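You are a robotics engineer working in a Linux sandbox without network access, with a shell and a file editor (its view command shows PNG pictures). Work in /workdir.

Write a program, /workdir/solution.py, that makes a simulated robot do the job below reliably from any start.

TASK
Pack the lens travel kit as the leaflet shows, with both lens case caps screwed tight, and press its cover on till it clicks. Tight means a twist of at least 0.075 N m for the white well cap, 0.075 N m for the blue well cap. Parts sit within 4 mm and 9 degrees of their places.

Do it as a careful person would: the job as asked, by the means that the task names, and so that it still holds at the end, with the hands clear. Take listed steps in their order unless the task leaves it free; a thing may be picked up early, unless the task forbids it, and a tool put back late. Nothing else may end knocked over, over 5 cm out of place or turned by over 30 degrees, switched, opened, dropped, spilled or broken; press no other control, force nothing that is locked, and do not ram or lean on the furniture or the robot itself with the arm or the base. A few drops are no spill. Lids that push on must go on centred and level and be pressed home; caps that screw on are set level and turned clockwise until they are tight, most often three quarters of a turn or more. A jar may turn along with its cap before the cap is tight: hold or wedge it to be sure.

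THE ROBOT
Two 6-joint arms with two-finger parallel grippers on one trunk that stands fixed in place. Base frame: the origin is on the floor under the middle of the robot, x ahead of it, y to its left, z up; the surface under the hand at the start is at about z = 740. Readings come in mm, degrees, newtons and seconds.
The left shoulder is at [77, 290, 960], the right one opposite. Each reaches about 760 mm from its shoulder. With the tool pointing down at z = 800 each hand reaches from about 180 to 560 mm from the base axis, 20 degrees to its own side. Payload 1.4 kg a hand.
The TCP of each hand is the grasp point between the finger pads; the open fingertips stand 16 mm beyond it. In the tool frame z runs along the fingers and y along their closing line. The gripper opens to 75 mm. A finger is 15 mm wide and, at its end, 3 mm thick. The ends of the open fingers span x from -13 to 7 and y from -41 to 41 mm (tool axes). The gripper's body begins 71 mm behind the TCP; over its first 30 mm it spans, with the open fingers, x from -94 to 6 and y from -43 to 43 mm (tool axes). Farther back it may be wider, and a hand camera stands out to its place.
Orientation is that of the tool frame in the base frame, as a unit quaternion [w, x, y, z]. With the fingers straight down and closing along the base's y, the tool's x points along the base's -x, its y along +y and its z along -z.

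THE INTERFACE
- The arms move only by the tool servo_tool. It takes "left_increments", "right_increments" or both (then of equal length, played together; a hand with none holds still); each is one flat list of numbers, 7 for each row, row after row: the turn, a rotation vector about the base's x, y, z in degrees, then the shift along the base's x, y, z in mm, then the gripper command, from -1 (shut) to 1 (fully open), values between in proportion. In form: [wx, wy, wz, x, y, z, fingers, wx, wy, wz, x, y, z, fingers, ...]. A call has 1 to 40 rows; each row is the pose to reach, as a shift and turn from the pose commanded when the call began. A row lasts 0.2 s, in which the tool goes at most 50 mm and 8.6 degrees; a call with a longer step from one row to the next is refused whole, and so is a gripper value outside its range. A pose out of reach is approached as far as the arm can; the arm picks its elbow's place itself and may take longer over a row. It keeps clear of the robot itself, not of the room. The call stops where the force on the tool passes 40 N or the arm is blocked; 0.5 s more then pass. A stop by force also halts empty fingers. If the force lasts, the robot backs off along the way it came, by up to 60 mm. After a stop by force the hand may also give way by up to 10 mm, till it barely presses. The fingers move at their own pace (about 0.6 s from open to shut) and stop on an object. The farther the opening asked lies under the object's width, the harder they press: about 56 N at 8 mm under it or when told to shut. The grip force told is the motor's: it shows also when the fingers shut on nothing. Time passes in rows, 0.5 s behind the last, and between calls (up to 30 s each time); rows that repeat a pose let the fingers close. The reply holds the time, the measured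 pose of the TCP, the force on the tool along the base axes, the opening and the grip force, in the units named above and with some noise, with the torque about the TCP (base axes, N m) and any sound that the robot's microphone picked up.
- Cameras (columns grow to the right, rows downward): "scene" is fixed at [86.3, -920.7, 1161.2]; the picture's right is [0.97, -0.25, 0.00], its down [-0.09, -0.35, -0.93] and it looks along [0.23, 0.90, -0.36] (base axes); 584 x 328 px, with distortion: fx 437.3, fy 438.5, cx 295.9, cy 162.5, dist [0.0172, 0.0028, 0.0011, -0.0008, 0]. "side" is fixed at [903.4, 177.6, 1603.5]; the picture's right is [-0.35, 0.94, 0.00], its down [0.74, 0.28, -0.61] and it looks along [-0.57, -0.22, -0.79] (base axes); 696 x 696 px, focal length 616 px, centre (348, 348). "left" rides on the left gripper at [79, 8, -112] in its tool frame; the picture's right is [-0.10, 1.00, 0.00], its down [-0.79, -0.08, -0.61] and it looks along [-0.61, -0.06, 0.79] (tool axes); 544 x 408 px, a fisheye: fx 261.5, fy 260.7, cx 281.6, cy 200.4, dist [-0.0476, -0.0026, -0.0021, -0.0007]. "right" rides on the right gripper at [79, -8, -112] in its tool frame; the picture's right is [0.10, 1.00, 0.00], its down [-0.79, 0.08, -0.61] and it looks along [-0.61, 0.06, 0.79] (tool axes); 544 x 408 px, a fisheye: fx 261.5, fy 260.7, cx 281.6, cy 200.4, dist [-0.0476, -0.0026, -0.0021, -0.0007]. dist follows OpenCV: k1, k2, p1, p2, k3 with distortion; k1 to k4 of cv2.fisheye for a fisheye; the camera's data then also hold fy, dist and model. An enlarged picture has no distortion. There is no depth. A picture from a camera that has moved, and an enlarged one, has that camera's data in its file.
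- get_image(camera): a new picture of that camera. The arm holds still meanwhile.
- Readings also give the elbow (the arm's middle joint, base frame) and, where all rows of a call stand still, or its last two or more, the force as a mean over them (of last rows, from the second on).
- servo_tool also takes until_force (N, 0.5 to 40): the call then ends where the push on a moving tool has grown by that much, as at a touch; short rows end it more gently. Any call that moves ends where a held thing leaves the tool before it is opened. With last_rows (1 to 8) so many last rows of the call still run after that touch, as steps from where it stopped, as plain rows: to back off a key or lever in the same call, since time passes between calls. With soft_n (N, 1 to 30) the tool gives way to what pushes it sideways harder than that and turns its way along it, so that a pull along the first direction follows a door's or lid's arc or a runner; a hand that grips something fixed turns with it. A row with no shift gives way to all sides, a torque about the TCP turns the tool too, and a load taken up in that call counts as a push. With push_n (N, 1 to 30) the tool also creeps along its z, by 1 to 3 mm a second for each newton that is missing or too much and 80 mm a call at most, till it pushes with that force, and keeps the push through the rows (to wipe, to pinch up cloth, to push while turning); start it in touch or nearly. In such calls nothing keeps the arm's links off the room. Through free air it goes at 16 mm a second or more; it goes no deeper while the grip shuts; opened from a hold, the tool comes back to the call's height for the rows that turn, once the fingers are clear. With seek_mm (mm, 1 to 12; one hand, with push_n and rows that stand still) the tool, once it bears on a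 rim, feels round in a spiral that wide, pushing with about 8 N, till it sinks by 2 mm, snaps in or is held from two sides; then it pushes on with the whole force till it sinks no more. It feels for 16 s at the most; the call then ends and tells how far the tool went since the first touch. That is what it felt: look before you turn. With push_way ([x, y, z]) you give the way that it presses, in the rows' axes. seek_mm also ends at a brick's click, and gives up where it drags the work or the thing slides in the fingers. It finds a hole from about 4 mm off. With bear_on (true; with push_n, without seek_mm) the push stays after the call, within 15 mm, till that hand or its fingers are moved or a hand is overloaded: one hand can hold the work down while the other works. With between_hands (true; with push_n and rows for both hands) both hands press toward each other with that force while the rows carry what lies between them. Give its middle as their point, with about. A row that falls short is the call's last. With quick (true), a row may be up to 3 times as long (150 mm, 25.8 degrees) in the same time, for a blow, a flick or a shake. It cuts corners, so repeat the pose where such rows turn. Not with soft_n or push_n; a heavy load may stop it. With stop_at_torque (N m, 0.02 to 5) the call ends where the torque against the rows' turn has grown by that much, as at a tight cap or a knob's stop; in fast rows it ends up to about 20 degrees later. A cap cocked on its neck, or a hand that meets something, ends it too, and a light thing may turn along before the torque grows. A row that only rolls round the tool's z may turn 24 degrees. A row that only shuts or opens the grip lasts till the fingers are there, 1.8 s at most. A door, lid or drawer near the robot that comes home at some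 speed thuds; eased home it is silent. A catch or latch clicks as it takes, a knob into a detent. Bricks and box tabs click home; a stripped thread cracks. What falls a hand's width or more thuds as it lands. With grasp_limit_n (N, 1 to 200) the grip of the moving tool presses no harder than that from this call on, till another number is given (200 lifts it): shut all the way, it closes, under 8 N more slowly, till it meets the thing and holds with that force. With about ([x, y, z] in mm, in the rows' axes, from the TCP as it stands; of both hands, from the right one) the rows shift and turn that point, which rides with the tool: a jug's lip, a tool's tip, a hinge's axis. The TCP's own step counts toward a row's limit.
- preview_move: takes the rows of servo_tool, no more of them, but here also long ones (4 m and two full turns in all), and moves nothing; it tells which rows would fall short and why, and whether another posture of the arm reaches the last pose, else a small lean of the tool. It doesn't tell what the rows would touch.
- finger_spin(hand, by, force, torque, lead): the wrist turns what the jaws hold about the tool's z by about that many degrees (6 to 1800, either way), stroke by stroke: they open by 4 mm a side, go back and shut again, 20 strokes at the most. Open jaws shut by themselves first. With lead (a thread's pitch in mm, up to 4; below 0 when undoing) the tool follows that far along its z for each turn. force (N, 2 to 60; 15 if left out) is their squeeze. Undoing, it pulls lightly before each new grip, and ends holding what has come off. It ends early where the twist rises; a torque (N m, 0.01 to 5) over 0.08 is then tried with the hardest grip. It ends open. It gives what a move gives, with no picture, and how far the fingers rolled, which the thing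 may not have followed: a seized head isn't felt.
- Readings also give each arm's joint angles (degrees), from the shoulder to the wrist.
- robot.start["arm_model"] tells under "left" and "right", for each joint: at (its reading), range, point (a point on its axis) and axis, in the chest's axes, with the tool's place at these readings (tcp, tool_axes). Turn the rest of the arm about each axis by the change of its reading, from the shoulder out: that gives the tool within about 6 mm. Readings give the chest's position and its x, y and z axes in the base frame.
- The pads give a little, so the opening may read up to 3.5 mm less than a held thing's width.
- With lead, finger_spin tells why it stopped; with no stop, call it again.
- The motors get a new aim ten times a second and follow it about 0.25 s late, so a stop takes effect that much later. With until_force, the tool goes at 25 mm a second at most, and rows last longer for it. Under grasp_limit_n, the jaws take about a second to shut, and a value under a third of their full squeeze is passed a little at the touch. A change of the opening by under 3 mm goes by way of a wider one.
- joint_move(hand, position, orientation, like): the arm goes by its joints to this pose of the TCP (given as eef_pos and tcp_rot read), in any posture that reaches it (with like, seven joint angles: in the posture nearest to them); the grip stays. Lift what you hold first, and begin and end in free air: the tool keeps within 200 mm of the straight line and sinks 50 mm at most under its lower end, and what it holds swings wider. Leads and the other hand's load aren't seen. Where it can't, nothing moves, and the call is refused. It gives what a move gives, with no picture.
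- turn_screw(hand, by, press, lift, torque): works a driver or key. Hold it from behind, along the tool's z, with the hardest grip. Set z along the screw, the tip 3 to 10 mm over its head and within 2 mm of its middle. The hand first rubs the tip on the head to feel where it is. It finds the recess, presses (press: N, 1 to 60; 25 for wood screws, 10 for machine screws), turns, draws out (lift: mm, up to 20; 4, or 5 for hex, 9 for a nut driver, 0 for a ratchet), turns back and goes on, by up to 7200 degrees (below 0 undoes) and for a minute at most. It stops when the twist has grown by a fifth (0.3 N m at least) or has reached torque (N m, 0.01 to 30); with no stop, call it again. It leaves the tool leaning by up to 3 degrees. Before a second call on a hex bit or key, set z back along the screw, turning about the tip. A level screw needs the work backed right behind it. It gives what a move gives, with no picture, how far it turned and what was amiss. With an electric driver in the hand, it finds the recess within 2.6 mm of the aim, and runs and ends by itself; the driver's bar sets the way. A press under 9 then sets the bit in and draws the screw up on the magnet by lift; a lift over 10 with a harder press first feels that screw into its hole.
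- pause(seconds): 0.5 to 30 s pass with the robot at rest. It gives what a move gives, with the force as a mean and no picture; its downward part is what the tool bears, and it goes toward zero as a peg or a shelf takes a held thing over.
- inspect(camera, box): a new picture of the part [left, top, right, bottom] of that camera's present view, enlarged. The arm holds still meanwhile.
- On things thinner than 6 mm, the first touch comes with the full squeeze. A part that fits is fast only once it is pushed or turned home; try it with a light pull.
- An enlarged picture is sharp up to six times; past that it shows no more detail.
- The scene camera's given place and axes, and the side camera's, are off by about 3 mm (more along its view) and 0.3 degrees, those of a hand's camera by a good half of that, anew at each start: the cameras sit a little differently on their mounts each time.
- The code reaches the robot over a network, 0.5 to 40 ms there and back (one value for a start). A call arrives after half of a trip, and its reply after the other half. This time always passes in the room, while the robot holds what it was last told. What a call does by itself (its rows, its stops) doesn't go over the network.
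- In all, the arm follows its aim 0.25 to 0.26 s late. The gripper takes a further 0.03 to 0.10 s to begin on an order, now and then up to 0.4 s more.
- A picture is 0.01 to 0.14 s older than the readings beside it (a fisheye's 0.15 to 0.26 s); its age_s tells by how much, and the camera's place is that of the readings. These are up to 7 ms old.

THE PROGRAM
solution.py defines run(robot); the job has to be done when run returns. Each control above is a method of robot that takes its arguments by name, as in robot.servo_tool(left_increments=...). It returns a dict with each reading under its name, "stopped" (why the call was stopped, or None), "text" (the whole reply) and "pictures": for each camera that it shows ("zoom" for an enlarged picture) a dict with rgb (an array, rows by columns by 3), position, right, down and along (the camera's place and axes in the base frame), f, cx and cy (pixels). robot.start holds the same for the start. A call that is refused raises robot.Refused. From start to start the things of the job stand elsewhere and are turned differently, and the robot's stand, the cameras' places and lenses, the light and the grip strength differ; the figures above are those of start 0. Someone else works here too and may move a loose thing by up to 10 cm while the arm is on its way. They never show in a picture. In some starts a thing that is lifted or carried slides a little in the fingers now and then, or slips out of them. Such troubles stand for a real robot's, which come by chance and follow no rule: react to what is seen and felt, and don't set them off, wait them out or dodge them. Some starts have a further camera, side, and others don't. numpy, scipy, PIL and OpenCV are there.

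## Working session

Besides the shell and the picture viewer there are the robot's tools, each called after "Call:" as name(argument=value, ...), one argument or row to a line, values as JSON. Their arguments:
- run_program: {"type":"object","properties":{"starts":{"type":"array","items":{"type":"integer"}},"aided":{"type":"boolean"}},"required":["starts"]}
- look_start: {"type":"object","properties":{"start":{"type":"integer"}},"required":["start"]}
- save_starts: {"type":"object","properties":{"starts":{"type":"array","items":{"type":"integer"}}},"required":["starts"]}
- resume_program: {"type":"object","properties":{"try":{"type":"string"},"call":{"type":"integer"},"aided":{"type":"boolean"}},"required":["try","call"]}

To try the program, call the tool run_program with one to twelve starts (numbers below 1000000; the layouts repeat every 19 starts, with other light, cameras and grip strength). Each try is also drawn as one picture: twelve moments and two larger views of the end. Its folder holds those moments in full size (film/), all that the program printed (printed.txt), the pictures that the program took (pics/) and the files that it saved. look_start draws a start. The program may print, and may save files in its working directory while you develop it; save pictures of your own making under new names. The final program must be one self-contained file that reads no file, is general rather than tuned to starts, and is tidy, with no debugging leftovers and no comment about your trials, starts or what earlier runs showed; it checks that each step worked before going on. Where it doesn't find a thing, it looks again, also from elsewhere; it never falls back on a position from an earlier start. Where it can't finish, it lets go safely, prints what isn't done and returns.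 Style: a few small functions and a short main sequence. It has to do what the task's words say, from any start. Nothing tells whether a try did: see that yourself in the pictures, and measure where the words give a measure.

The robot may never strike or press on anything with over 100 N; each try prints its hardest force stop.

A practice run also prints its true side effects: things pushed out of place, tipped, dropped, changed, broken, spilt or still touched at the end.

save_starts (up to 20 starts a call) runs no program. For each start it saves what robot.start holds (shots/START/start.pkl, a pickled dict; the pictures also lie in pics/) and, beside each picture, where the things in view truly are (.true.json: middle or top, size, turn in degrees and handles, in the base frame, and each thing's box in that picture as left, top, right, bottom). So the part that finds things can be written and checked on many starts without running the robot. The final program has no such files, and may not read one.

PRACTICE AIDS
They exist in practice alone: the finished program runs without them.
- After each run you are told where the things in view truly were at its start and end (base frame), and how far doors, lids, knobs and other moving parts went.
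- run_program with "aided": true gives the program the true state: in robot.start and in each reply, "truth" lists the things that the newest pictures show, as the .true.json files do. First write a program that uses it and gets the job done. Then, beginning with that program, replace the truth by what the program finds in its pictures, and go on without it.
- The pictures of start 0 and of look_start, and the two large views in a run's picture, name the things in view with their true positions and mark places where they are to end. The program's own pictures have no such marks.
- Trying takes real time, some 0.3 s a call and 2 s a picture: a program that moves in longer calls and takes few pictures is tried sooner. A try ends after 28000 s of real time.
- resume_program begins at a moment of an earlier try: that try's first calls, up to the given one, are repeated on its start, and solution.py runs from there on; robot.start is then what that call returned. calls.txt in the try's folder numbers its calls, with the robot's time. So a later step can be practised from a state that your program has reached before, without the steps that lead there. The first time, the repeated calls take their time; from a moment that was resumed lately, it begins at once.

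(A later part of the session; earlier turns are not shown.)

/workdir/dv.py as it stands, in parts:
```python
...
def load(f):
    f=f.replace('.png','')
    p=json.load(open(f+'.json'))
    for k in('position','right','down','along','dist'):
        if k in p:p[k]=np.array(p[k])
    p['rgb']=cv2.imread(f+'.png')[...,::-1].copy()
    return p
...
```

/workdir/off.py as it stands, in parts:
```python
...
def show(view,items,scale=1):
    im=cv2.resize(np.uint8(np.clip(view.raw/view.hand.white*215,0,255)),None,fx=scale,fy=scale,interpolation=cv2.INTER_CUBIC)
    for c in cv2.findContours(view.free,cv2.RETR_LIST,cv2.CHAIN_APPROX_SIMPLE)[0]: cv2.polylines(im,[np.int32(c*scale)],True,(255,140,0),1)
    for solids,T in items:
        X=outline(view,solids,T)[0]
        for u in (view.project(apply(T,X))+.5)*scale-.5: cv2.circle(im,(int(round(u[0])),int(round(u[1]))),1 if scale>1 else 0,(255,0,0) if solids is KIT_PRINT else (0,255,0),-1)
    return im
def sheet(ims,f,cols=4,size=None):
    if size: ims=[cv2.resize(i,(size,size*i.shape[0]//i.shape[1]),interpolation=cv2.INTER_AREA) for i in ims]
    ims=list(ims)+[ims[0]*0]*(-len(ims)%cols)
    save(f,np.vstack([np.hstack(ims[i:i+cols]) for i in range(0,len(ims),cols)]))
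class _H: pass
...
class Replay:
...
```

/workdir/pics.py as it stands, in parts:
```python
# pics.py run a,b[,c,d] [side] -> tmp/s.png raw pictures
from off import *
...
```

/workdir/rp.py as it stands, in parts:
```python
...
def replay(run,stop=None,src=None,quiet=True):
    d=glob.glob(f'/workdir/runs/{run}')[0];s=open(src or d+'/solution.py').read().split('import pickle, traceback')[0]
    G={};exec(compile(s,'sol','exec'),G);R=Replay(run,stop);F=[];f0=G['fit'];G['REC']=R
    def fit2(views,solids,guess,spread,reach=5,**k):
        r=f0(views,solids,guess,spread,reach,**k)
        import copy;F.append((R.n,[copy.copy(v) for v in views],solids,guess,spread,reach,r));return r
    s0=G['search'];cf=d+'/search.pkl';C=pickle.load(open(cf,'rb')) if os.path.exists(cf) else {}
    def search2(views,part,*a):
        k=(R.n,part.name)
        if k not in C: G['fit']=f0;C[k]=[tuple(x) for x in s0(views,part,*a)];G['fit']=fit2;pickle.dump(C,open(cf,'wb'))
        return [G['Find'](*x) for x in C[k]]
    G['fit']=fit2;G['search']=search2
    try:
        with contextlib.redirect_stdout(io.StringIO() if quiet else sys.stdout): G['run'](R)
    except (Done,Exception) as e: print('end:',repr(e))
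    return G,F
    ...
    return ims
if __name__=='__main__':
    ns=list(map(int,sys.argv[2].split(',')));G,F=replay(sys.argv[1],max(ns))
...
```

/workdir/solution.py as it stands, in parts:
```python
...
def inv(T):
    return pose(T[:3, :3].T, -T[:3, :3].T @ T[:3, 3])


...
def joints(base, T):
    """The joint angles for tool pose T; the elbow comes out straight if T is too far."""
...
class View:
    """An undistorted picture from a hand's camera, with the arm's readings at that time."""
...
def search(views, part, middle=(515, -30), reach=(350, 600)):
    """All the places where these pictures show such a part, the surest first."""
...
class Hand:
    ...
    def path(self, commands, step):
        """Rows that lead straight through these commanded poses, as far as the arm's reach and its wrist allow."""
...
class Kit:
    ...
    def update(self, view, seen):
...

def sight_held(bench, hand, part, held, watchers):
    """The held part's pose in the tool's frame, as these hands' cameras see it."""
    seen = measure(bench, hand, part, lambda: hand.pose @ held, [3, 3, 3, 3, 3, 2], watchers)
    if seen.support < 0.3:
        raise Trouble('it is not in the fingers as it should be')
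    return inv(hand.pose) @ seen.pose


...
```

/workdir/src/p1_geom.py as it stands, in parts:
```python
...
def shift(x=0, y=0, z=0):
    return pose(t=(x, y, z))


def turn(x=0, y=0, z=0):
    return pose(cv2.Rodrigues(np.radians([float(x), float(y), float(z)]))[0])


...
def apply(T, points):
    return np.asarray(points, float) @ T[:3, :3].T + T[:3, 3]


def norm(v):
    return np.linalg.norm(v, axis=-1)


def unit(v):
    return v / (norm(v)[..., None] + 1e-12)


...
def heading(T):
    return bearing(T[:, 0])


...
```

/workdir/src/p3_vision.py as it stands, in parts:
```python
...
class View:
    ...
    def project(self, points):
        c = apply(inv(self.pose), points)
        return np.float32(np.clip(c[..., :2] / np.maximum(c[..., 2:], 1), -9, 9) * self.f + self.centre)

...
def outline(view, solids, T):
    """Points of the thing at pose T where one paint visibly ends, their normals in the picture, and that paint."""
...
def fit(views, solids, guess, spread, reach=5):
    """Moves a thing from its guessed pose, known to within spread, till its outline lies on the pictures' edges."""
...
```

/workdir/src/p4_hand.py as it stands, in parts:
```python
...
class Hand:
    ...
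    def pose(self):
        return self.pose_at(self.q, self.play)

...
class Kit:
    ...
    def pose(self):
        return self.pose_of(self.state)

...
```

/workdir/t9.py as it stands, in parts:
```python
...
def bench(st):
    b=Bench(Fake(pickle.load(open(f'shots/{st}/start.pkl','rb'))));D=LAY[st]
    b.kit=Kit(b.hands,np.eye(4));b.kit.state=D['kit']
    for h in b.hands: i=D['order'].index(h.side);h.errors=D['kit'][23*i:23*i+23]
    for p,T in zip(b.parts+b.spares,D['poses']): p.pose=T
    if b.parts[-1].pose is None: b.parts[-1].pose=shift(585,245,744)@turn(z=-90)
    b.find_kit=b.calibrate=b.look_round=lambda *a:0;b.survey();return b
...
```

```bash
cd /workdir && cat > hl.py <<'E'
# hl.py run : caches the held-part sightings of a run in tmp/held_run.pkl
from rp import *
import copy
def collect(run):
    d=f'/workdir/runs/{run}';s=open(d+'/solution.py').read().split('import pickle, traceback')[0]
    G={};exec(compile(s,'sol','exec'),G);R=Replay(run);G['REC']=R;f0=G['fit'];last=[];OUT=[]
    def fit2(views,solids,guess,spread,reach=5):
        r=f0(views,solids,guess,spread,reach);last[:]=[views,guess,spread,r];return r
    s0=G['search'];cf=d+'/search.pkl';C=pickle.load(open(cf,'rb')) if os.path.exists(cf) else {}
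    def search2(views,part,*a):
        k=(R.n,part.name)
        if k not in C: C[k]=[tuple(x) for x in s0(views,part,*a)];pickle.dump(C,open(cf,'wb'))
        return [G['Find'](*x) for x in C[k]]
    G['fit']=fit2;G['search']=search2;m0=G['measure']
    def m2(bench,hand,part,guess,spread,watchers):
        r=m0(bench,hand,part,guess,spread,watchers);views,g,sp,f=last
        tr=[t for k in range(4) for t in R.L[R.n-k][2].get('truth',[])][:60]
        OUT.append(dict(n=R.n,name=part.name,side=hand.side,tool=inv(bench.kit.pose)@hand.pose,kit=bench.kit.pose,guess=g,spread=sp,fit=tuple(f),truth=tr,seat=part.seat,showing=part.showing,
          views=[dict(raw=v.raw,f=v.f,centre=v.centre,pose=v.pose,free=v.free,white=v.hand.white,side=v.hand.side,camera=v.hand.camera) for v in views]))
        return r
    G['measure']=m2
    try:
        with contextlib.redirect_stdout(io.StringIO()): G['run'](R)
    except (Done,Exception) as e: print('end:',repr(e))
    pickle.dump(OUT,open(f'tmp/held_{run}.pkl','wb'));print(run,len(OUT))
def mkview(d):
    v=View.__new__(View);v.__dict__.update(d);v.hand=_H();v.hand.white=d['white'];v.hand.side=d['side'];v.rgb=cv2.GaussianBlur(np.float32(v.raw/d['white']),(0,0),0.8);return v
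from off import _H
if __name__=='__main__':
    for r in sys.argv[1:]: collect(r)
E
export OMP_NUM_THREADS=1; (python3 hl.py 021_start3 021_start0 & python3 hl.py 021_start7 021_start2 021_start12; wait)
```

```text
021_start3 60
021_start0 38
021_start7 11
021_start2 5
021_start12 11
```

```bash
cd /workdir && cat > q.py <<'E'
from hl import *
np.set_printoptions(precision=1,suppress=True,linewidth=170,sign=' ',floatmode='fixed')
for run in ('021_start3','021_start0'):
  for o in pickle.load(open(f'tmp/held_{run}.pkl','rb')):
    if not any(k in o['name'] for k in('blister','mirror')): continue
    K=[t for t in o['truth'] if 'kit' in t['name']]
    if not K: continue
    K=shift(*K[0]['centre'][:2],764)@turn(z=K[0]['yaw']);h=23 if 'blis' in o['name'] else 32
    T=o['fit'][0];c=apply(T,[0,0,h])
    t=min(o['truth'],key=lambda t:norm(apply(inv(K),t['centre'])-c));tc=apply(inv(K),t['centre'])
    V=[mkview(v) for v in o['views']]
    H=inv(o['tool'])@T
    s='%d %s %d'%(o['n'],o['name'][:6],len(V))
    held=o['spread'][3]>2
    if held:
        # snapped guess
        Hs=inv(o['tool'])@o['guess'];y=np.array([0,np.sign(Hs[1,1]),0]);z=unit(Hs[:3,2]*[1,0,1]);p=apply(Hs,[0,0,h+12])*[1,0,1]
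        Hs=pose(np.c_[np.cross(y,z),y,z],p)@shift(z=-h-12);g=o['tool']@Hs
        f=fit(V,o['showing'],g,[.3,3,.01,3,.6,2])
        print(s,'asrun',c-tc,'yaw %.1f'%((heading(K@T)-t['yaw']+90)%180-90),'| pads',apply(g,[0,0,h])-tc,'yaw %.1f'%((heading(K@g)-t['yaw']+90)%180-90),'| fit',apply(f.pose,[0,0,h])-tc,'%.2f'%f.support,'foot run-new',(T-f.pose)[:3,3])
    else: print(s,'SEAT ',c-tc,'true off',tc-apply(o['seat'],[0,0,h]),t['tilt'])
E
python3 q.py
```

```text
235 blue b 1 asrun [ 2.5  0.3 -3.3] yaw -1.4 | pads [ 1.4  0.9 -2.9] yaw -0.4 | fit [ 3.3  0.4 -4.4] 0.92 foot run-new [-0.2 -0.2  1.1]
241 blue b 2 asrun [ 0.4  0.0 -1.0] yaw 0.1 | pads [ 2.3  0.5 -3.1] yaw 0.4 | fit [ 1.3 -0.1 -2.3] 0.81 foot run-new [-0.2 -0.1  1.3]
255 blue b 2 SEAT  [ 0.4 -0.3 -1.6] true off [-0.7  0.2  1.0] 0
268 blue b 1 asrun [ 1.8  0.4 -4.0] yaw -1.2 | pads [ 0.8  0.6 -3.2] yaw 0.1 | fit [ 2.6  0.6 -5.2] 0.96 foot run-new [-0.2 -0.2  1.2]
274 blue b 2 asrun [ 2.3  0.2 -4.5] yaw -1.2 | pads [ 1.0  1.5 -3.8] yaw -0.2 | fit [ 3.0  0.3 -5.2] 0.98 foot run-new [ 0.2 -0.2  0.7]
283 blue b 2 SEAT  [ 1.9 -0.6 -4.8] true off [-0.8  0.3  1.0] 0
295 blue b 1 asrun [ 2.1  0.6 -1.7] yaw -1.9 | pads [ 1.6  1.0 -2.2] yaw -0.4 | fit [ 2.9  0.9 -2.8] 0.71 foot run-new [-0.2 -0.3  1.1]
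301 blue b 2 asrun [ 2.1 -0.2 -3.0] yaw -1.4 | pads [ 1.5  0.6 -2.1] yaw -0.1 | fit [ 2.6  0.0 -3.8] 0.92 foot run-new [-0.1 -0.2  0.8]
313 blue b 2 SEAT  [ 1.4  0.2 -4.0] true off [-0.7 -0.6  1.0] 0
326 blue b 1 asrun [ 3.1  0.2 -3.4] yaw -1.8 | pads [ 3.3  0.7 -2.9] yaw -0.0 | fit [ 3.6  0.6 -4.0] 0.84 foot run-new [-0.1 -0.3  0.6]
332 blue b 2 asrun [ 1.6 -0.2 -3.1] yaw -1.3 | pads [ 1.8  0.5 -3.7] yaw 0.0 | fit [ 2.7  0.0 -4.5] 0.96 foot run-new [-0.2 -0.3  1.4]
345 blue b 2 SEAT  [ 1.3  0.2 -3.4] true off [-0.9 -0.5  1.0] 0
358 purple 1 asrun [ 1.9  0.2 -3.3] yaw -2.0 | pads [ 0.6  0.6 -1.8] yaw -0.2 | fit [ 2.5  0.5 -4.0] 0.92 foot run-new [-0.1 -0.3  0.7]
364 purple 2 asrun [ 2.3 -0.4 -3.6] yaw -1.2 | pads [ 1.5  0.4 -3.6] yaw 0.3 | fit [-0.7 -0.1 -0.0] 0.72 foot run-new [ 1.4 -0.3 -3.7]
375 purple 2 SEAT  [ 0.1 -0.1 -1.5] true off [-0.6  0.2  1.0] 0
387 purple 1 asrun [ 1.6  0.4 -1.6] yaw -1.1 | pads [-0.4  0.6 -0.4] yaw 0.5 | fit [ 2.8  0.5 -4.1] 0.90 foot run-new [-1.4 -0.2  2.5]
393 purple 2 asrun [ 2.9  0.2 -4.0] yaw -0.5 | pads [ 1.6  0.8 -1.8] yaw 0.5 | fit [ 3.7  0.3 -5.0] 0.96 foot run-new [-0.1 -0.1  1.0]
402 purple 2 SEAT  [ 2.8 -0.3 -9.7] true off [-5.8 -0.2  6.0] 54
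414 purple 1 asrun [ 1.8 -0.1 -3.7] yaw -2.6 | pads [ 1.6  0.1 -2.1] yaw -0.1 | fit [ 2.4  0.3 -4.7] 0.78 foot run-new [-0.3 -0.4  1.0]
419 purple 2 asrun [ 2.2 -0.1 -4.8] yaw -1.4 | pads [ 2.0  0.1 -3.0] yaw -0.2 | fit [ 3.0 -0.0 -6.0] 0.86 foot run-new [-0.1 -0.2  1.2]
428 purple 2 SEAT  [ 1.5 -0.1 -3.1] true off [-0.9  0.4  1.0] 0
443 purple 1 asrun [ 1.1 -0.1 -1.5] yaw -2.5 | pads [ 0.9 -0.1 -0.7] yaw -0.3 | fit [ 1.8  0.3 -2.3] 0.74 foot run-new [ 0.0 -0.5  0.8]
449 purple 2 asrun [ 1.5  0.2 -3.5] yaw -1.6 | pads [ 0.8  0.7 -1.9] yaw 0.4 | fit [ 2.3  0.3 -4.7] 0.82 foot run-new [-0.3 -0.5  1.2]
462 purple 2 SEAT  [ 0.3 -0.2 -2.5] true off [ 0.1 -0.2  1.0] 0
475 mirror 1 asrun [ 3.3  0.4  5.3] yaw 0.9 | pads [ 2.4  0.4  5.6] yaw 0.1 | fit [ 3.1  0.6  5.0] 0.61 foot run-new [-0.1 -0.3  0.3]
480 mirror 2 asrun [-0.3  0.1  1.4] yaw 0.1 | pads [ 2.3 -0.0  5.2] yaw 0.4 | fit [-0.6 -0.2  1.4] 0.85 foot run-new [ 0.0  0.0  0.0]
489 mirror 2 SEAT  [-0.4 -0.2  0.1] true off [ 0.2  0.0  0.0] 0
202 blue b 1 asrun [ 1.1  0.8  2.5] yaw 0.1 | pads [-0.8  0.7 -0.9] yaw -1.1 | fit [-3.6  0.5 -1.3] 0.87 foot run-new [ 4.2  0.3  3.8]
207 blue b 2 asrun [-1.3  1.0  0.8] yaw 0.5 | pads [ 0.5  1.0  1.6] yaw -0.3 | fit [-1.5  1.1  0.7] 0.84 foot run-new [ 0.1 -0.2  0.1]
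217 blue b 2 SEAT  [-0.7  0.6 -1.6] true off [ 0.6 -0.9  1.0] 0
232 blue b 1 asrun [-1.5  1.2 -1.8] yaw -3.5 | pads [ 0.5  0.5 -3.8] yaw -0.9 | fit [-1.4  0.6 -1.8] 0.72 foot run-new [ 0.0  0.6 -0.0]
237 blue b 2 asrun [-3.1  1.6 -2.0] yaw -2.7 | pads [-2.6  0.3 -1.7] yaw -0.3 | fit [-2.0  1.0 -0.9] 0.68 foot run-new [-1.0  0.6 -1.1]
248 blue b 2 asrun [-1.7  1.0 -1.8] yaw -2.8 | pads [-2.4 -0.1 -1.8] yaw -0.4 | fit [-2.5  0.5 -2.6] 0.75 foot run-new [ 0.4  0.5  0.7]
259 blue b 2 asrun [-2.2  0.9 -1.5] yaw -2.9 | pads [-1.6  0.8 -1.5] yaw -0.6 | fit [-2.2  0.4 -1.4] 0.72 foot run-new [-0.0  0.6 -0.1]
270 blue b 2 SEAT  [ 0.3  0.8 -0.7] true off [ 0.7 -0.6  1.0] 0
285 blue b 1 asrun [-2.2  1.5 -0.8] yaw -2.4 | pads [-1.2  1.2 -1.8] yaw -0.0 | fit [-2.7  1.0 -1.4] 0.73 foot run-new [ 0.6  0.5  0.6]
291 blue b 2 asrun [-2.3  1.5 -1.3] yaw -3.0 | pads [-2.2  0.9 -0.7] yaw -0.5 | fit [-3.0  0.9 -2.3] 0.76 foot run-new [ 0.8  0.5  1.0]
301 blue b 2 SEAT  [-0.5  0.3 -2.0] true off [ 0.7 -0.2  1.0] 0
316 blue b 1 asrun [-1.9  1.8 -1.2] yaw -2.3 | pads [-0.8  1.3 -2.6] yaw -0.2 | fit [-1.9  1.3 -1.3] 0.70 foot run-new [ 0.0  0.5  0.0]
322 blue b 2 asrun [-2.3  1.3 -0.3] yaw -1.5 | pads [-2.5  1.0 -0.9] yaw -0.8 | fit [-3.0  1.2 -1.1] 0.56 foot run-new [ 0.7  0.1  0.9]
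334 blue b 2 SEAT  [-1.0  0.5 -2.1] true off [ 0.8  0.1  1.0] 0
347 purple 1 asrun [-1.3  1.3 -0.6] yaw -3.7 | pads [ 0.5  0.9 -0.4] yaw -0.9 | fit [-1.5  0.7 -1.1] 0.72 foot run-new [ 0.7  0.5  0.5]
352 purple 2 asrun [-0.4  1.8  0.5] yaw -3.9 | pads [-1.2  1.0 -0.8] yaw -0.1 | fit [-0.5  1.0  0.2] 0.78 foot run-new [-0.2  0.8  0.4]
363 purple 2 asrun [-0.6  1.2  1.5] yaw -5.2 | pads [-0.6  0.4  1.5] yaw -0.9 | fit [-0.6  0.2  1.1] 0.77 foot run-new [-0.4  0.9  0.4]
374 purple 2 asrun [-0.8  1.2  1.1] yaw -6.1 | pads [-0.5  0.5  1.4] yaw -0.6 | fit [-0.8  0.0  0.5] 0.76 foot run-new [-0.1  1.2  0.6]
385 purple 2 asrun [-0.2  1.1  0.5] yaw -5.4 | pads [-0.5 -0.1  0.5] yaw -0.4 | fit [-0.3 -0.1 -0.0] 0.78 foot run-new [-0.0  1.1  0.4]
438 purple 1 asrun [-1.8  1.3 -1.7] yaw -3.2 | pads [ 0.1  0.6 -2.2] yaw -0.6 | fit [-1.2  0.7 -1.3] 0.75 foot run-new [-0.0  0.5 -0.5]
444 purple 2 asrun [-0.7  0.7  0.7] yaw -3.0 | pads [-2.4  0.0 -1.7] yaw -0.2 | fit [-0.8  0.1  0.4] 0.66 foot run-new [ 0.1  0.5  0.3]
455 purple 2 asrun [-1.1  1.8  0.7] yaw -6.0 | pads [-1.7  0.4  0.5] yaw -0.2 | fit [-1.1  0.5  0.3] 0.63 foot run-new [-0.0  1.2  0.4]
466 purple 2 asrun [-0.4  1.0  1.0] yaw -4.2 | pads [-0.0  0.2  1.0] yaw -0.1 | fit [-0.5  0.1  0.5] 0.79 foot run-new [-0.1  0.9  0.4]
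477 purple 2 asrun [-1.2  1.7  0.6] yaw -5.6 | pads [-1.4 -0.2  0.7] yaw 0.1 | fit [-1.1  0.5 -0.0] 0.77 foot run-new [-0.5  1.2  0.6]
559 purple 1 asrun [-2.1  1.1 -3.4] yaw -2.8 | pads [-0.0 -0.1 -4.2] yaw -0.0 | fit [-2.3  0.5 -4.0] 0.74 foot run-new [ 1.1  0.4  0.5]
564 purple 2 asrun [-0.6  1.1 -0.6] yaw -3.4 | pads [-2.9 -0.0 -3.4] yaw -0.3 | fit [-0.7  0.4  0.1] 0.78 foot run-new [ 0.0  0.6 -0.6]
576 purple 2 asrun [-0.2  0.9  1.3] yaw -5.1 | pads [ 0.2  0.5  0.5] yaw -0.9 | fit [-0.2  0.0  0.8] 0.77 foot run-new [ 0.1  0.8  0.5]
587 purple 2 asrun [-0.2  0.9  0.9] yaw -6.4 | pads [-0.1  0.6  0.5] yaw -0.6 | fit [-0.2 -0.3  0.4] 0.75 foot run-new [-0.4  1.2  0.5]
598 purple 2 asrun [-0.8  1.3  1.4] yaw -6.4 | pads [-1.2  0.8  1.6] yaw -0.1 | fit [-0.9 -0.1  0.7] 0.77 foot run-new [ 0.3  1.3  0.7]
```

```bash
cd /workdir && cat > q.py <<'E'
from hl import *
ims=[]
for run,ns in (('021_start3',(274,393,402)),('021_start0',(374,))):
  for o in pickle.load(open(f'tmp/held_{run}.pkl','rb')):
    if o['n'] in ns:
        for v in o['views']:
            v=mkview(v);im=show(v,[(o['showing'],o['fit'][0])],1);cv2.putText(im,'%d %s'%(o['n'],v.side),(4,24),0,.9,(255,255,0),2);ims.append(im)
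sheet(ims,'tmp/s.png',4,480)
E
python3 q.py
```

```text
(no output)
```

View /workdir/tmp/s.png

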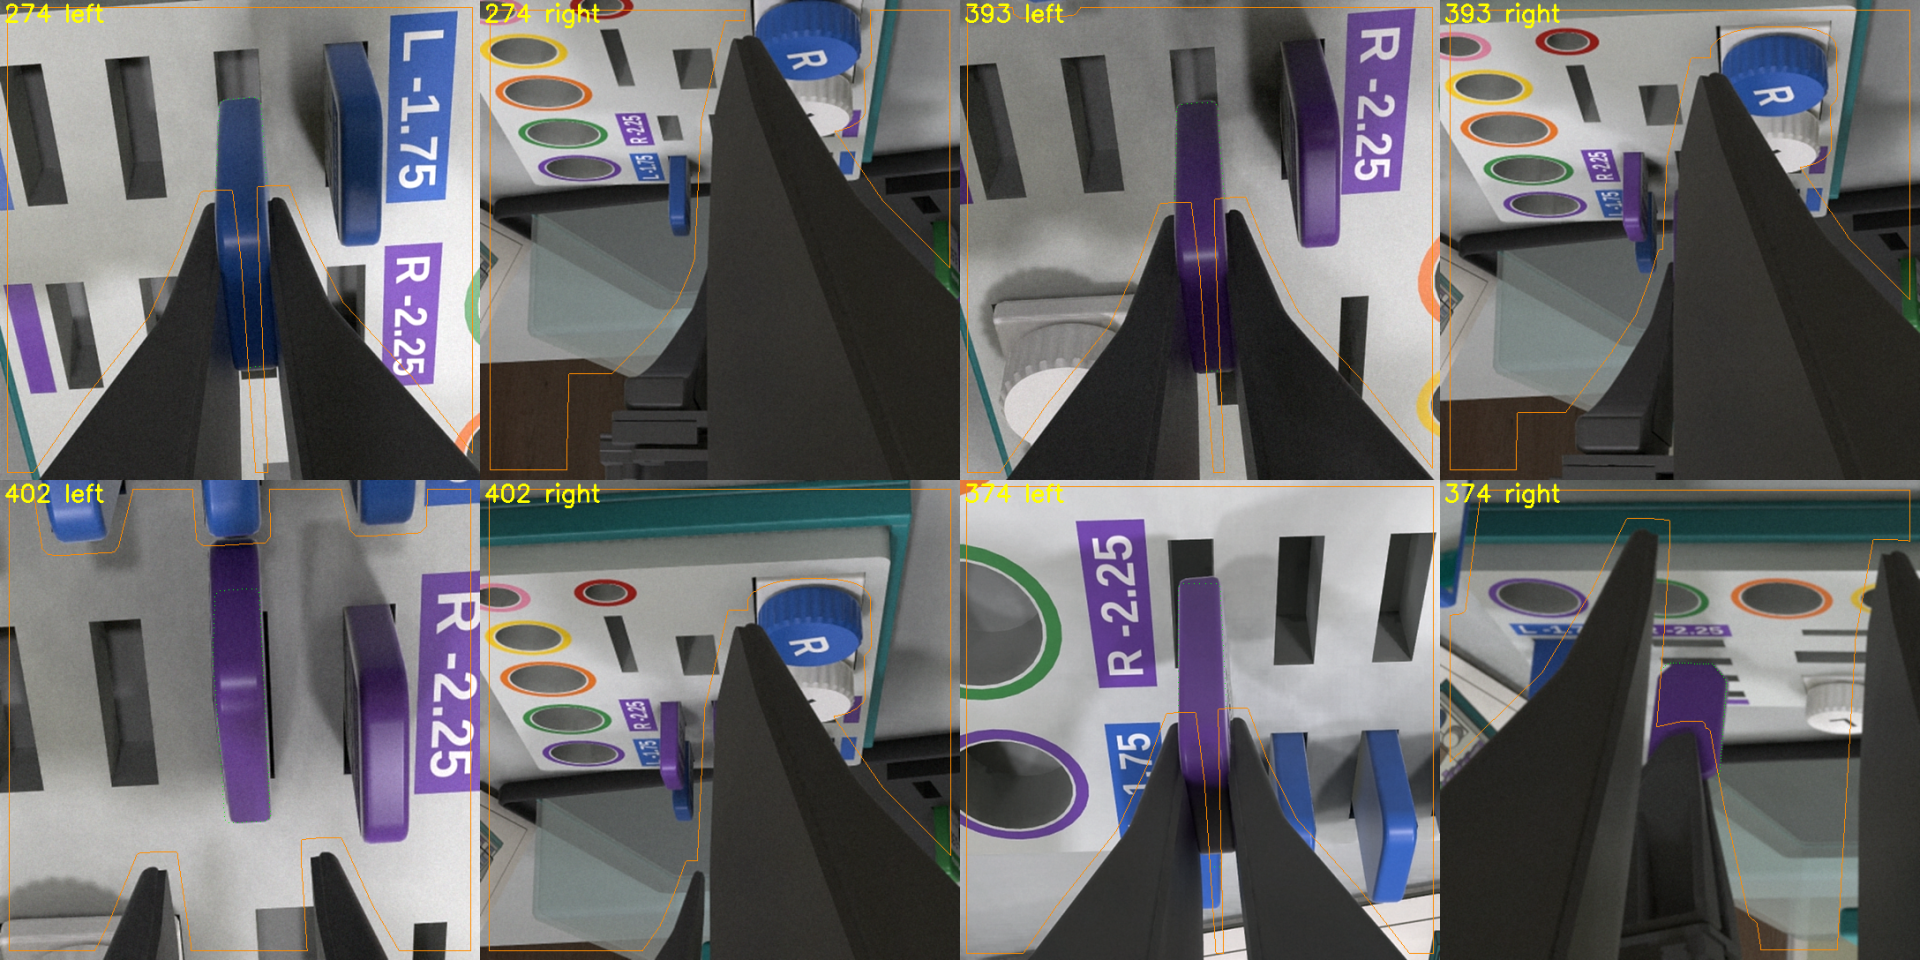

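```bash
cd /workdir
cat > q.py <<'E'
from hl import *
ims=[]
def crop(v,P,half,S,T):
    c=v.project(P);x,y=int(c[0]),int(c[1]);k=640//(2*half)
    im=cv2.resize(np.uint8(np.clip(v.raw/v.hand.white*330,0,255)),None,fx=k,fy=k,interpolation=cv2.INTER_CUBIC)
    X=outline(v,S,T)[0]
    for u in (v.project(apply(T,X))+.5)*k-.5: cv2.circle(im,(int(round(u[0])),int(round(u[1]))),1,(0,255,0),-1)
    return cv2.getRectSubPix(im,(640,640),(float(x*k),float(y*k)))
for run,n,i,z,half in (('021_start0',374,0,18,80),('021_start0',374,1,12,53),('021_start3',393,0,18,80)):
  for o in pickle.load(open(f'tmp/held_{run}.pkl','rb')):
    if o['n']==n: v=mkview(o['views'][i]);T=o['fit'][0];ims.append(crop(v,apply(T,[0,0,z]),half,o['showing'],T))
sheet(ims,'tmp/s.png',3)
E
python3 q.py
```

```text
(no output)
```

View /workdir/tmp/s.png

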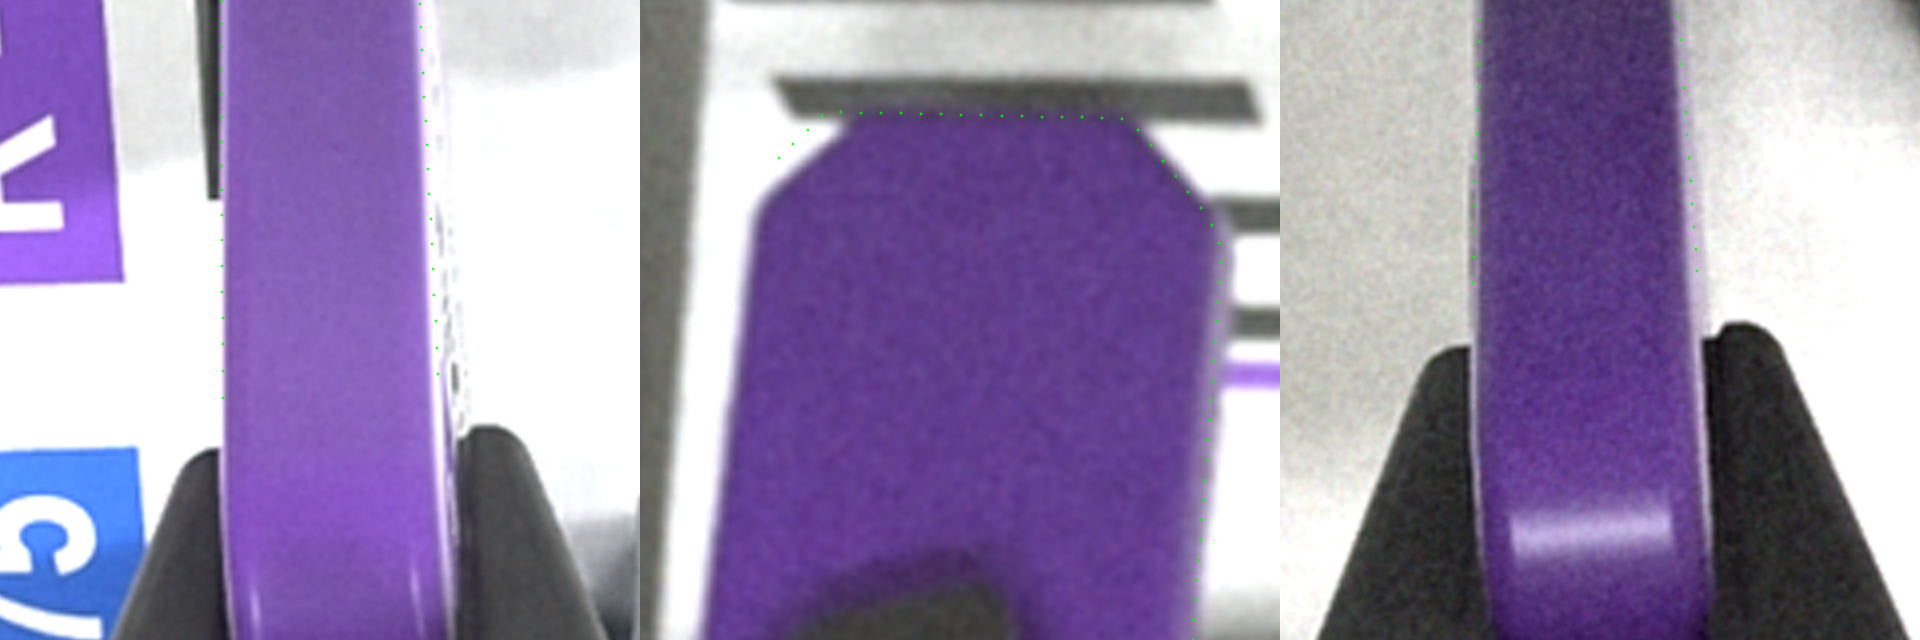

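```bash
cd /workdir && cat > pk.py <<'E'
# pk.py run : kinematic estimate of the held part against the truth, at each call of each peck
from rp import *
np.set_printoptions(precision=1,suppress=True,linewidth=200,sign=' ',floatmode='fixed')
run=sys.argv[1]
d=f'/workdir/runs/{run}';s=open(d+'/solution.py').read().split('import pickle, traceback')[0]
G={};exec(compile(s,'sol','exec'),G);R=Replay(run);G['REC']=R
C=pickle.load(open(d+'/search.pkl','rb'));G['search']=lambda v,p,*a:[G['Find'](*x) for x in C[(R.n,p.name)]]
S={};sh=G['sight_held'];OUT=[]
def note(tag):
    b,h,p,held=S['x'];tr=R.L[R.n][2]['truth'];K=[t for t in R.L[0][2]['truth'] if 'kit' in t['name']][0];K=shift(*K['centre'][:2],764)@turn(z=K['yaw'])
    E=inv(b.kit.pose)@h.pose@held;c=apply(E,[0,0,p.size[2]/2]);t=min(tr,key=lambda t:norm(apply(inv(K),t['centre'])-c));tc=apply(inv(K),t['centre'])
    OUT.append(dict(n=R.n,tag=tag,name=p.name,side=h.side,est=c-p.seat[:3,3],true=tc-p.seat[:3,3],q=h.q,qc=joints(h.base,h.command),play=h.play,K=K,foot=E[:3,3]-p.seat[:3,3],tilt=t['tilt'],yaw=t['yaw']-heading(K)))
def sh2(b,h,p,held,w):
    r=sh(b,h,p,held,w);S['x']=b,h,p,r
    if len(w)>1: note('hover')
    return r
G['sight_held']=sh2;pk=G['peck'];mv=G['Hand'].move
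def pk2(*a):
    def mv2(*a,**k): mv(*a,**k);note('peck')
    G['Hand'].move=mv2
    try: return pk(*a)
    finally: G['Hand'].move=mv
G['peck']=pk2
try:
    with contextlib.redirect_stdout(io.StringIO()): G['run'](R)
except (Done,Exception) as e: print('end:',repr(e))
pickle.dump(OUT,open(f'tmp/pk_{run}.pkl','wb'))
E
export OMP_NUM_THREADS=1; (python3 pk.py 021_start3 & python3 pk.py 021_start0; wait); cat > q.py <<'E'
import pickle,numpy as np
np.set_printoptions(precision=1,suppress=True,linewidth=200,sign=' ',floatmode='fixed')
for o in pickle.load(open('tmp/pk_021_start3.pkl','rb')):
    if 'blis' in o['name']: print(o['n'],o['tag'][0],'est',o['est'],'true-est',o['true']-o['est'],'yaw %d'%o['yaw'],'lag',' '.join('%5.2f'%x for x in o['q']-o['qc']),'play %.1f'%o['play'])
E
python3 q.py
```

```text
241 h est [-2.8  1.5 55.0] true-est [ 13.8  31.0   1.0] yaw -13 lag  0.18 -0.08 -0.76  0.66 -0.04 -0.15 play -1.0
242 p est [-0.4  0.7 39.3] true-est [ 13.4  31.9   1.7] yaw -14 lag  0.07 -0.73 -0.32  0.76 -0.08 -0.09 play -1.0
243 p est [-1.2 -0.7 38.2] true-est [ 14.3  31.3   1.8] yaw -13 lag  0.08 -0.12 -1.16  1.66 -0.22 -0.24 play -1.0
244 p est [  0.9   1.1  39.2] true-est [ 14.0  32.7   1.8] yaw -13 lag  0.01 -0.10 -1.46  1.61 -0.15 -0.23 play -1.0
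245 p est [-0.0  0.3 39.4] true-est [ 14.1  31.4   1.6] yaw -13 lag  0.05 -0.23 -1.24  1.50 -0.26 -0.27 play -0.6
246 p est [  0.1   0.3  39.4] true-est [ 13.9  31.4   1.6] yaw -13 lag -0.03 -0.16 -1.39  1.57 -0.26 -0.30 play -0.8
247 p est [-0.8 -1.6 35.4] true-est [ 13.9  32.3   2.6] yaw -13 lag  0.05  0.05 -0.82  1.16 -0.22 -0.34 play -0.4
248 p est [ 0.4 -1.2 22.5] true-est [ 13.7  31.9   1.5] yaw -13 lag -0.14 -0.31 -0.91  1.38 -0.17 -0.32 play -1.0
274 h est [  1.5   0.5  52.5] true-est [  6.6  30.9   4.5] yaw -12 lag  0.13  0.09 -1.16  0.97  0.02 -0.39 play -1.0
275 p est [  1.7   0.8  36.2] true-est [  7.3  32.6   4.8] yaw -13 lag -0.15  0.17 -1.31  1.21 -0.08 -0.45 play -1.0
276 p est [  1.2   1.3  35.0] true-est [  8.8  32.1   6.0] yaw -13 lag -0.14 -0.96 -2.67  3.77 -0.32 -0.44 play -1.0
301 h est [  1.4   2.4  53.0] true-est [  2.6  31.8   3.0] yaw -12 lag -0.00  0.36 -1.81  1.48 -0.20 -0.31 play -1.0
302 p est [  0.4   1.0  37.6] true-est [  2.6  34.0   3.4] yaw -12 lag -0.04 -0.17 -1.04  1.23 -0.21 -0.50 play -1.0
303 p est [ 0.5 -0.0 37.6] true-est [  2.5  34.1   3.4] yaw -12 lag -0.11 -0.23 -0.94  1.18 -0.21 -0.57 play -1.0
304 p est [  0.7   1.0  37.8] true-est [  2.3  33.1   3.2] yaw -12 lag -0.07 -0.00 -1.40  1.42 -0.21 -0.53 play -0.5
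305 p est [-0.7 -1.5 37.0] true-est [  2.7  34.5   3.0] yaw -12 lag -0.05 -0.39 -0.48  0.88 -0.21 -0.55 play 0.1
306 p est [ 0.1 -2.0 20.5] true-est [  3.1  33.1   3.5] yaw -13 lag -0.18 -0.16 -0.82  1.29  0.08 -0.52 play -0.5
332 h est [  0.1   1.2  53.9] true-est [-2.1 32.6  3.1] yaw -12 lag  0.01 -0.16 -0.78  0.81 -0.13 -0.26 play -1.0
333 p est [  0.7   1.7  37.3] true-est [-1.8 34.2  3.7] yaw -12 lag  0.02 -0.35 -0.71  0.80 -0.05 -0.40 play -1.0
334 p est [-0.2  0.1 37.4] true-est [-2.7 33.6  3.6] yaw -12 lag -0.01 -0.43 -0.58  0.84 -0.18 -0.42 play -1.0
335 p est [ 0.5 -0.3 37.9] true-est [-3.4 34.0  3.1] yaw -12 lag -0.08 -0.72 -0.21  0.52 -0.14 -0.41 play -1.0
336 p est [ 0.4 -0.7 37.6] true-est [-2.4 34.5  3.4] yaw -12 lag -0.09 -0.56 -0.42  0.81 -0.07 -0.50 play -0.7
337 p est [-0.4 -1.5 36.0] true-est [-2.5 34.3  4.0] yaw -12 lag -0.03 -0.71  0.24  0.30 -0.06 -0.41 play 0.3
338 p est [ 0.2 -1.6 20.5] true-est [-1.1 33.4  3.5] yaw -13 lag -0.23 -0.38 -0.46  1.06  0.10 -0.50 play -0.6
364 h est [  0.2   1.4  52.4] true-est [ 10.5  19.6   3.6] yaw -12 lag  0.13 -0.17 -0.45  0.25 -0.14 -0.37 play -1.0
365 p est [-0.5 -0.6 37.6] true-est [  9.2  21.6   3.4] yaw -12 lag  0.01 -0.47 -0.38  0.87 -0.11 -0.48 play -1.0
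366 p est [  0.5   0.5  37.7] true-est [ 10.2  20.5   3.3] yaw -12 lag -0.04 -0.01 -1.29  1.45 -0.13 -0.36 play -1.0
367 p est [-1.0 -1.0 35.6] true-est [ 10.7  21.0   3.4] yaw -12 lag  0.11  0.12 -1.05  1.42 -0.18 -0.29 play 0.1
368 p est [ 0.5 -1.1 20.6] true-est [ 11.2  20.2   3.4] yaw -13 lag -0.22 -0.31 -0.47  0.94 -0.02 -0.27 play -1.0
393 h est [  2.2   0.5  50.0] true-est [  4.6  19.3   4.0] yaw -13 lag -0.00  0.10 -0.93  0.80  0.07  0.01 play -1.0
394 p est [  0.1   0.2  36.8] true-est [  4.5  21.4   4.2] yaw -13 lag -0.13 -0.20 -0.71  0.89 -0.41 -0.59 play -1.0
395 p est [  0.2   0.4  35.7] true-est [  5.5  21.4   5.3] yaw -12 lag -0.09 -1.34 -2.05  3.36 -0.40 -0.55 play -1.0
419 h est [  0.9   1.2  51.2] true-est [  0.8  20.3   4.8] yaw -11 lag -0.05  0.31 -1.49  1.24 -0.17 -0.37 play -1.0
420 p est [-0.2  0.2 36.5] true-est [  1.0  21.3   5.5] yaw -12 lag -0.05 -0.40 -0.28  0.53 -0.32 -0.76 play -1.0
421 p est [  0.8   0.0  35.0] true-est [-0.1 21.4  6.0] yaw -12 lag -0.18 -1.53 -1.58  2.96 -0.43 -0.89 play -1.0
449 h est [-1.6  0.0 52.5] true-est [-3.6 21.1  3.5] yaw -12 lag  0.26 -0.60 -0.10  0.63 -0.11 -0.01 play -1.0
450 p est [-0.8  0.4 37.0] true-est [-2.5 21.8  4.0] yaw -12 lag  0.13 -0.22 -0.79  1.16 -0.04 -0.33 play -1.0
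451 p est [  0.9   0.6  37.3] true-est [-3.2 21.7  3.7] yaw -12 lag  0.03  0.15 -1.52  1.64 -0.04 -0.43 play -1.0
452 p est [ 0.3 -0.6 37.1] true-est [-3.5 21.8  3.9] yaw -12 lag -0.02  0.01 -1.21  1.48 -0.04 -0.48 play -1.0
453 p est [  0.4   0.1  38.0] true-est [-2.7 22.2  4.0] yaw -12 lag  0.04 -0.10 -1.25  1.51 -0.04 -0.42 play -0.4
454 p est [  0.2   0.3  36.9] true-est [-2.5 22.0  4.1] yaw -12 lag -0.10 -0.06 -1.05  1.16 -0.15 -0.49 play -0.7
455 p est [ 0.9 -0.2 36.3] true-est [-3.2 22.4  4.7] yaw -12 lag -0.16 -1.49 -2.12  3.67 -0.15 -0.58 play -1.0
```

```bash
cd /workdir && cat > q.py <<'E'
import pickle,numpy as np
np.set_printoptions(precision=1,suppress=True,linewidth=200,sign=' ',floatmode='fixed')
for run in('021_start3','021_start0'):
  G=[]
  for o in pickle.load(open(f'tmp/pk_{run}.pkl','rb')):
    if o['tag']=='hover': G.append([])
    G[-1].append(o)
  for g in G:
    o=g[0]
    if any(k in o['name'] for k in('cap','case','wipes','cover')): continue
    a=np.radians(o['q'][0]);Rm=np.array([[np.cos(a),np.sin(a),0],[-np.sin(a),np.cos(a),0],[0,0,1]])@o['K'][:3,:3]
    D=np.array([Rm@((x['true']-x['est'])-(o['true']-o['est'])) for x in g[1:]])
    print(o['n'],o['name'][:6],o['side'][0],'pitch %.0f j5 %.0f j6 %.0f'%(o['q'][1:4].sum(),o['q'][4],o['q'][5]),'rad',D[:,0],'tan',D[:,1])
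E
python3 q.py
```

```text
241 blue b l pitch 179 j5 3 j6 66 rad [ 0.5  0.6  1.5  0.5  0.4  1.1  0.7] tan [ 0.9 -0.2  0.8  0.0  0.1  0.6  0.5]
274 blue b l pitch 181 j5 -2 j6 63 rad [ 1.8  2.4] tan [ 0.5 -0.9]
301 blue b l pitch 179 j5 4 j6 64 rad [ 1.8  1.8  0.9  2.2  1.4] tan [ 1.4  1.5  1.0  1.6  0.4]
332 blue b l pitch 179 j5 3 j6 62 rad [ 1.4  0.4  0.3  1.3  1.1  1.3] tan [ 0.8  1.1  1.9  1.4  1.4 -0.2]
364 purple l pitch 177 j5 7 j6 61 rad [ 0.7  0.5  1.2  0.9] tan [ 2.3  0.8  0.7 -0.2]
393 purple l pitch 178 j5 4 j6 60 rad [ 1.6  2.2] tan [ 1.5  0.8]
419 purple l pitch 181 j5 -1 j6 55 rad [ 0.8  0.2] tan [ 0.6  1.4]
449 purple l pitch 181 j5 -1 j6 55 rad [ 1.4  0.8  0.6  1.5  1.5  1.3] tan [-0.2  0.1  0.4  0.2 -0.1  0.7]
480 mirror r pitch 179 j5 2 j6 -36 rad [-1.2 -1.1 -1.5] tan [ 1.9  2.1  1.8]
534 tweeze r pitch 179 j5 3 j6 82 rad [ 0.2  0.2] tan [ 0.4  0.7]
558 wand r pitch 165 j5 -13 j6 -44 rad [ 0.1 -0.6 -1.3] tan [-0.3  0.1  0.3]
586 soluti r pitch 165 j5 4 j6 12 rad [-25.7 -26.2] tan [ 35.4  35.5]
610 saline r pitch 180 j5 -3 j6 91 rad [-0.7  0.1  0.5] tan [-1.2 -1.5 -0.3]
635 cleane r pitch 176 j5 5 j6 47 rad [-0.7 -1.0] tan [ 0.8  0.1]
663 drops  r pitch 165 j5 -13 j6 -43 rad [-0.1 25.3] tan [-0.2 28.9]
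207 blue b r pitch 160 j5 23 j6 44 rad [ 0.1 -0.0 -0.3] tan [-1.4 -0.3 -0.7]
237 blue b l pitch 163 j5 -6 j6 -22 rad [-0.3 -0.5 -0.4 -0.1 -0.3 -0.7 -0.0] tan [ 0.0  0.9  0.1  0.1 -0.4 -0.5 -0.8]
248 blue b l pitch 164 j5 -5 j6 -22 rad [-0.2  0.0  0.5 -0.1 -0.5 -0.0  0.0] tan [ 1.1  0.1  0.9 -0.1  0.4  1.2  0.9]
259 blue b l pitch 165 j5 -5 j6 -21 rad [-0.3 -0.0 -0.0 -0.3 -0.4] tan [-0.3  0.9 -0.7 -0.1 -0.5]
291 blue b l pitch 164 j5 -5 j6 -19 rad [ 0.0 -0.1 -0.5 -0.3] tan [-1.4 -2.5 -2.0 -2.9]
322 blue b l pitch 163 j5 -4 j6 -17 rad [ 0.2 -0.0 -0.0 -0.6 -1.1 -0.1] tan [-1.0 -0.8 -3.1 -2.5 -0.6 -0.9]
352 purple l pitch 168 j5 -4 j6 -25 rad [-0.4 -0.2 -0.8 -1.1 -0.9 -1.1 -0.7] tan [-1.0 -0.8 -1.0 -2.1 -1.0 -0.2 -0.8]
363 purple l pitch 171 j5 -4 j6 -27 rad [-0.2 -0.3 -0.4 -0.2  0.4  0.7 -0.4] tan [ 0.1  0.4 -0.5 -0.5 -0.1 -0.4 -0.9]
374 purple l pitch 171 j5 -4 j6 -27 rad [-0.2  0.1 -0.1  0.3  0.0 -0.0  0.4] tan [-0.0 -1.3 -0.2 -1.6  0.2 -1.8 -1.0]
385 purple l pitch 171 j5 -4 j6 -28 rad [-0.8 -0.3 -0.2 -0.5 -0.5 -0.4 -0.3] tan [ 0.2 -1.2 -1.9 -0.5 -0.1 -1.7 -0.5]
444 purple l pitch 168 j5 -4 j6 -25 rad [-0.2 -0.5  0.3 -0.1 -1.4 -0.4 -1.6] tan [ 0.1 -0.0 -2.0 -1.0  0.3 -1.1 -0.7]
455 purple l pitch 170 j5 -4 j6 -26 rad [ 0.4  1.2  1.8  1.3  1.6  0.4  1.6] tan [ 0.9 -0.3 -0.2 -0.1 -1.0 -0.3 -0.2]
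466 purple l pitch 171 j5 -4 j6 -28 rad [-0.0  0.4 -0.2  0.0 -0.9 -0.6 -1.2] tan [ 0.4 -0.1 -0.4 -1.0  0.0 -1.1  0.2]
477 purple l pitch 171 j5 -4 j6 -27 rad [ 1.0  0.7  1.1  1.4  1.0  1.2  1.1] tan [-0.3 -0.5  0.2  0.9  0.6  1.1  1.0]
564 purple l pitch 167 j5 -4 j6 -25 rad [ 0.2  0.4 -0.3  0.1 -0.3 -0.2 -0.3] tan [-1.1 -0.3 -0.3 -0.1 -0.1  0.0 -0.3]
576 purple l pitch 169 j5 -4 j6 -26 rad [ 0.1 -0.1 -0.3 -0.0 -0.2 -0.8 -0.1] tan [-0.1  0.5  0.4  0.1  0.7  0.8  1.0]
587 purple l pitch 170 j5 -4 j6 -27 rad [-0.7  0.1 -0.4 -0.0 -0.1 -0.5 -0.8] tan [-1.2 -1.3 -1.1  0.2 -0.7 -0.7 -0.2]
598 purple l pitch 171 j5 -4 j6 -28 rad [ 0.7  1.0  1.0  1.1  1.2  0.3  0.8] tan [ 0.4 -1.2 -0.1 -0.2 -0.1 -0.6 -0.4]
```

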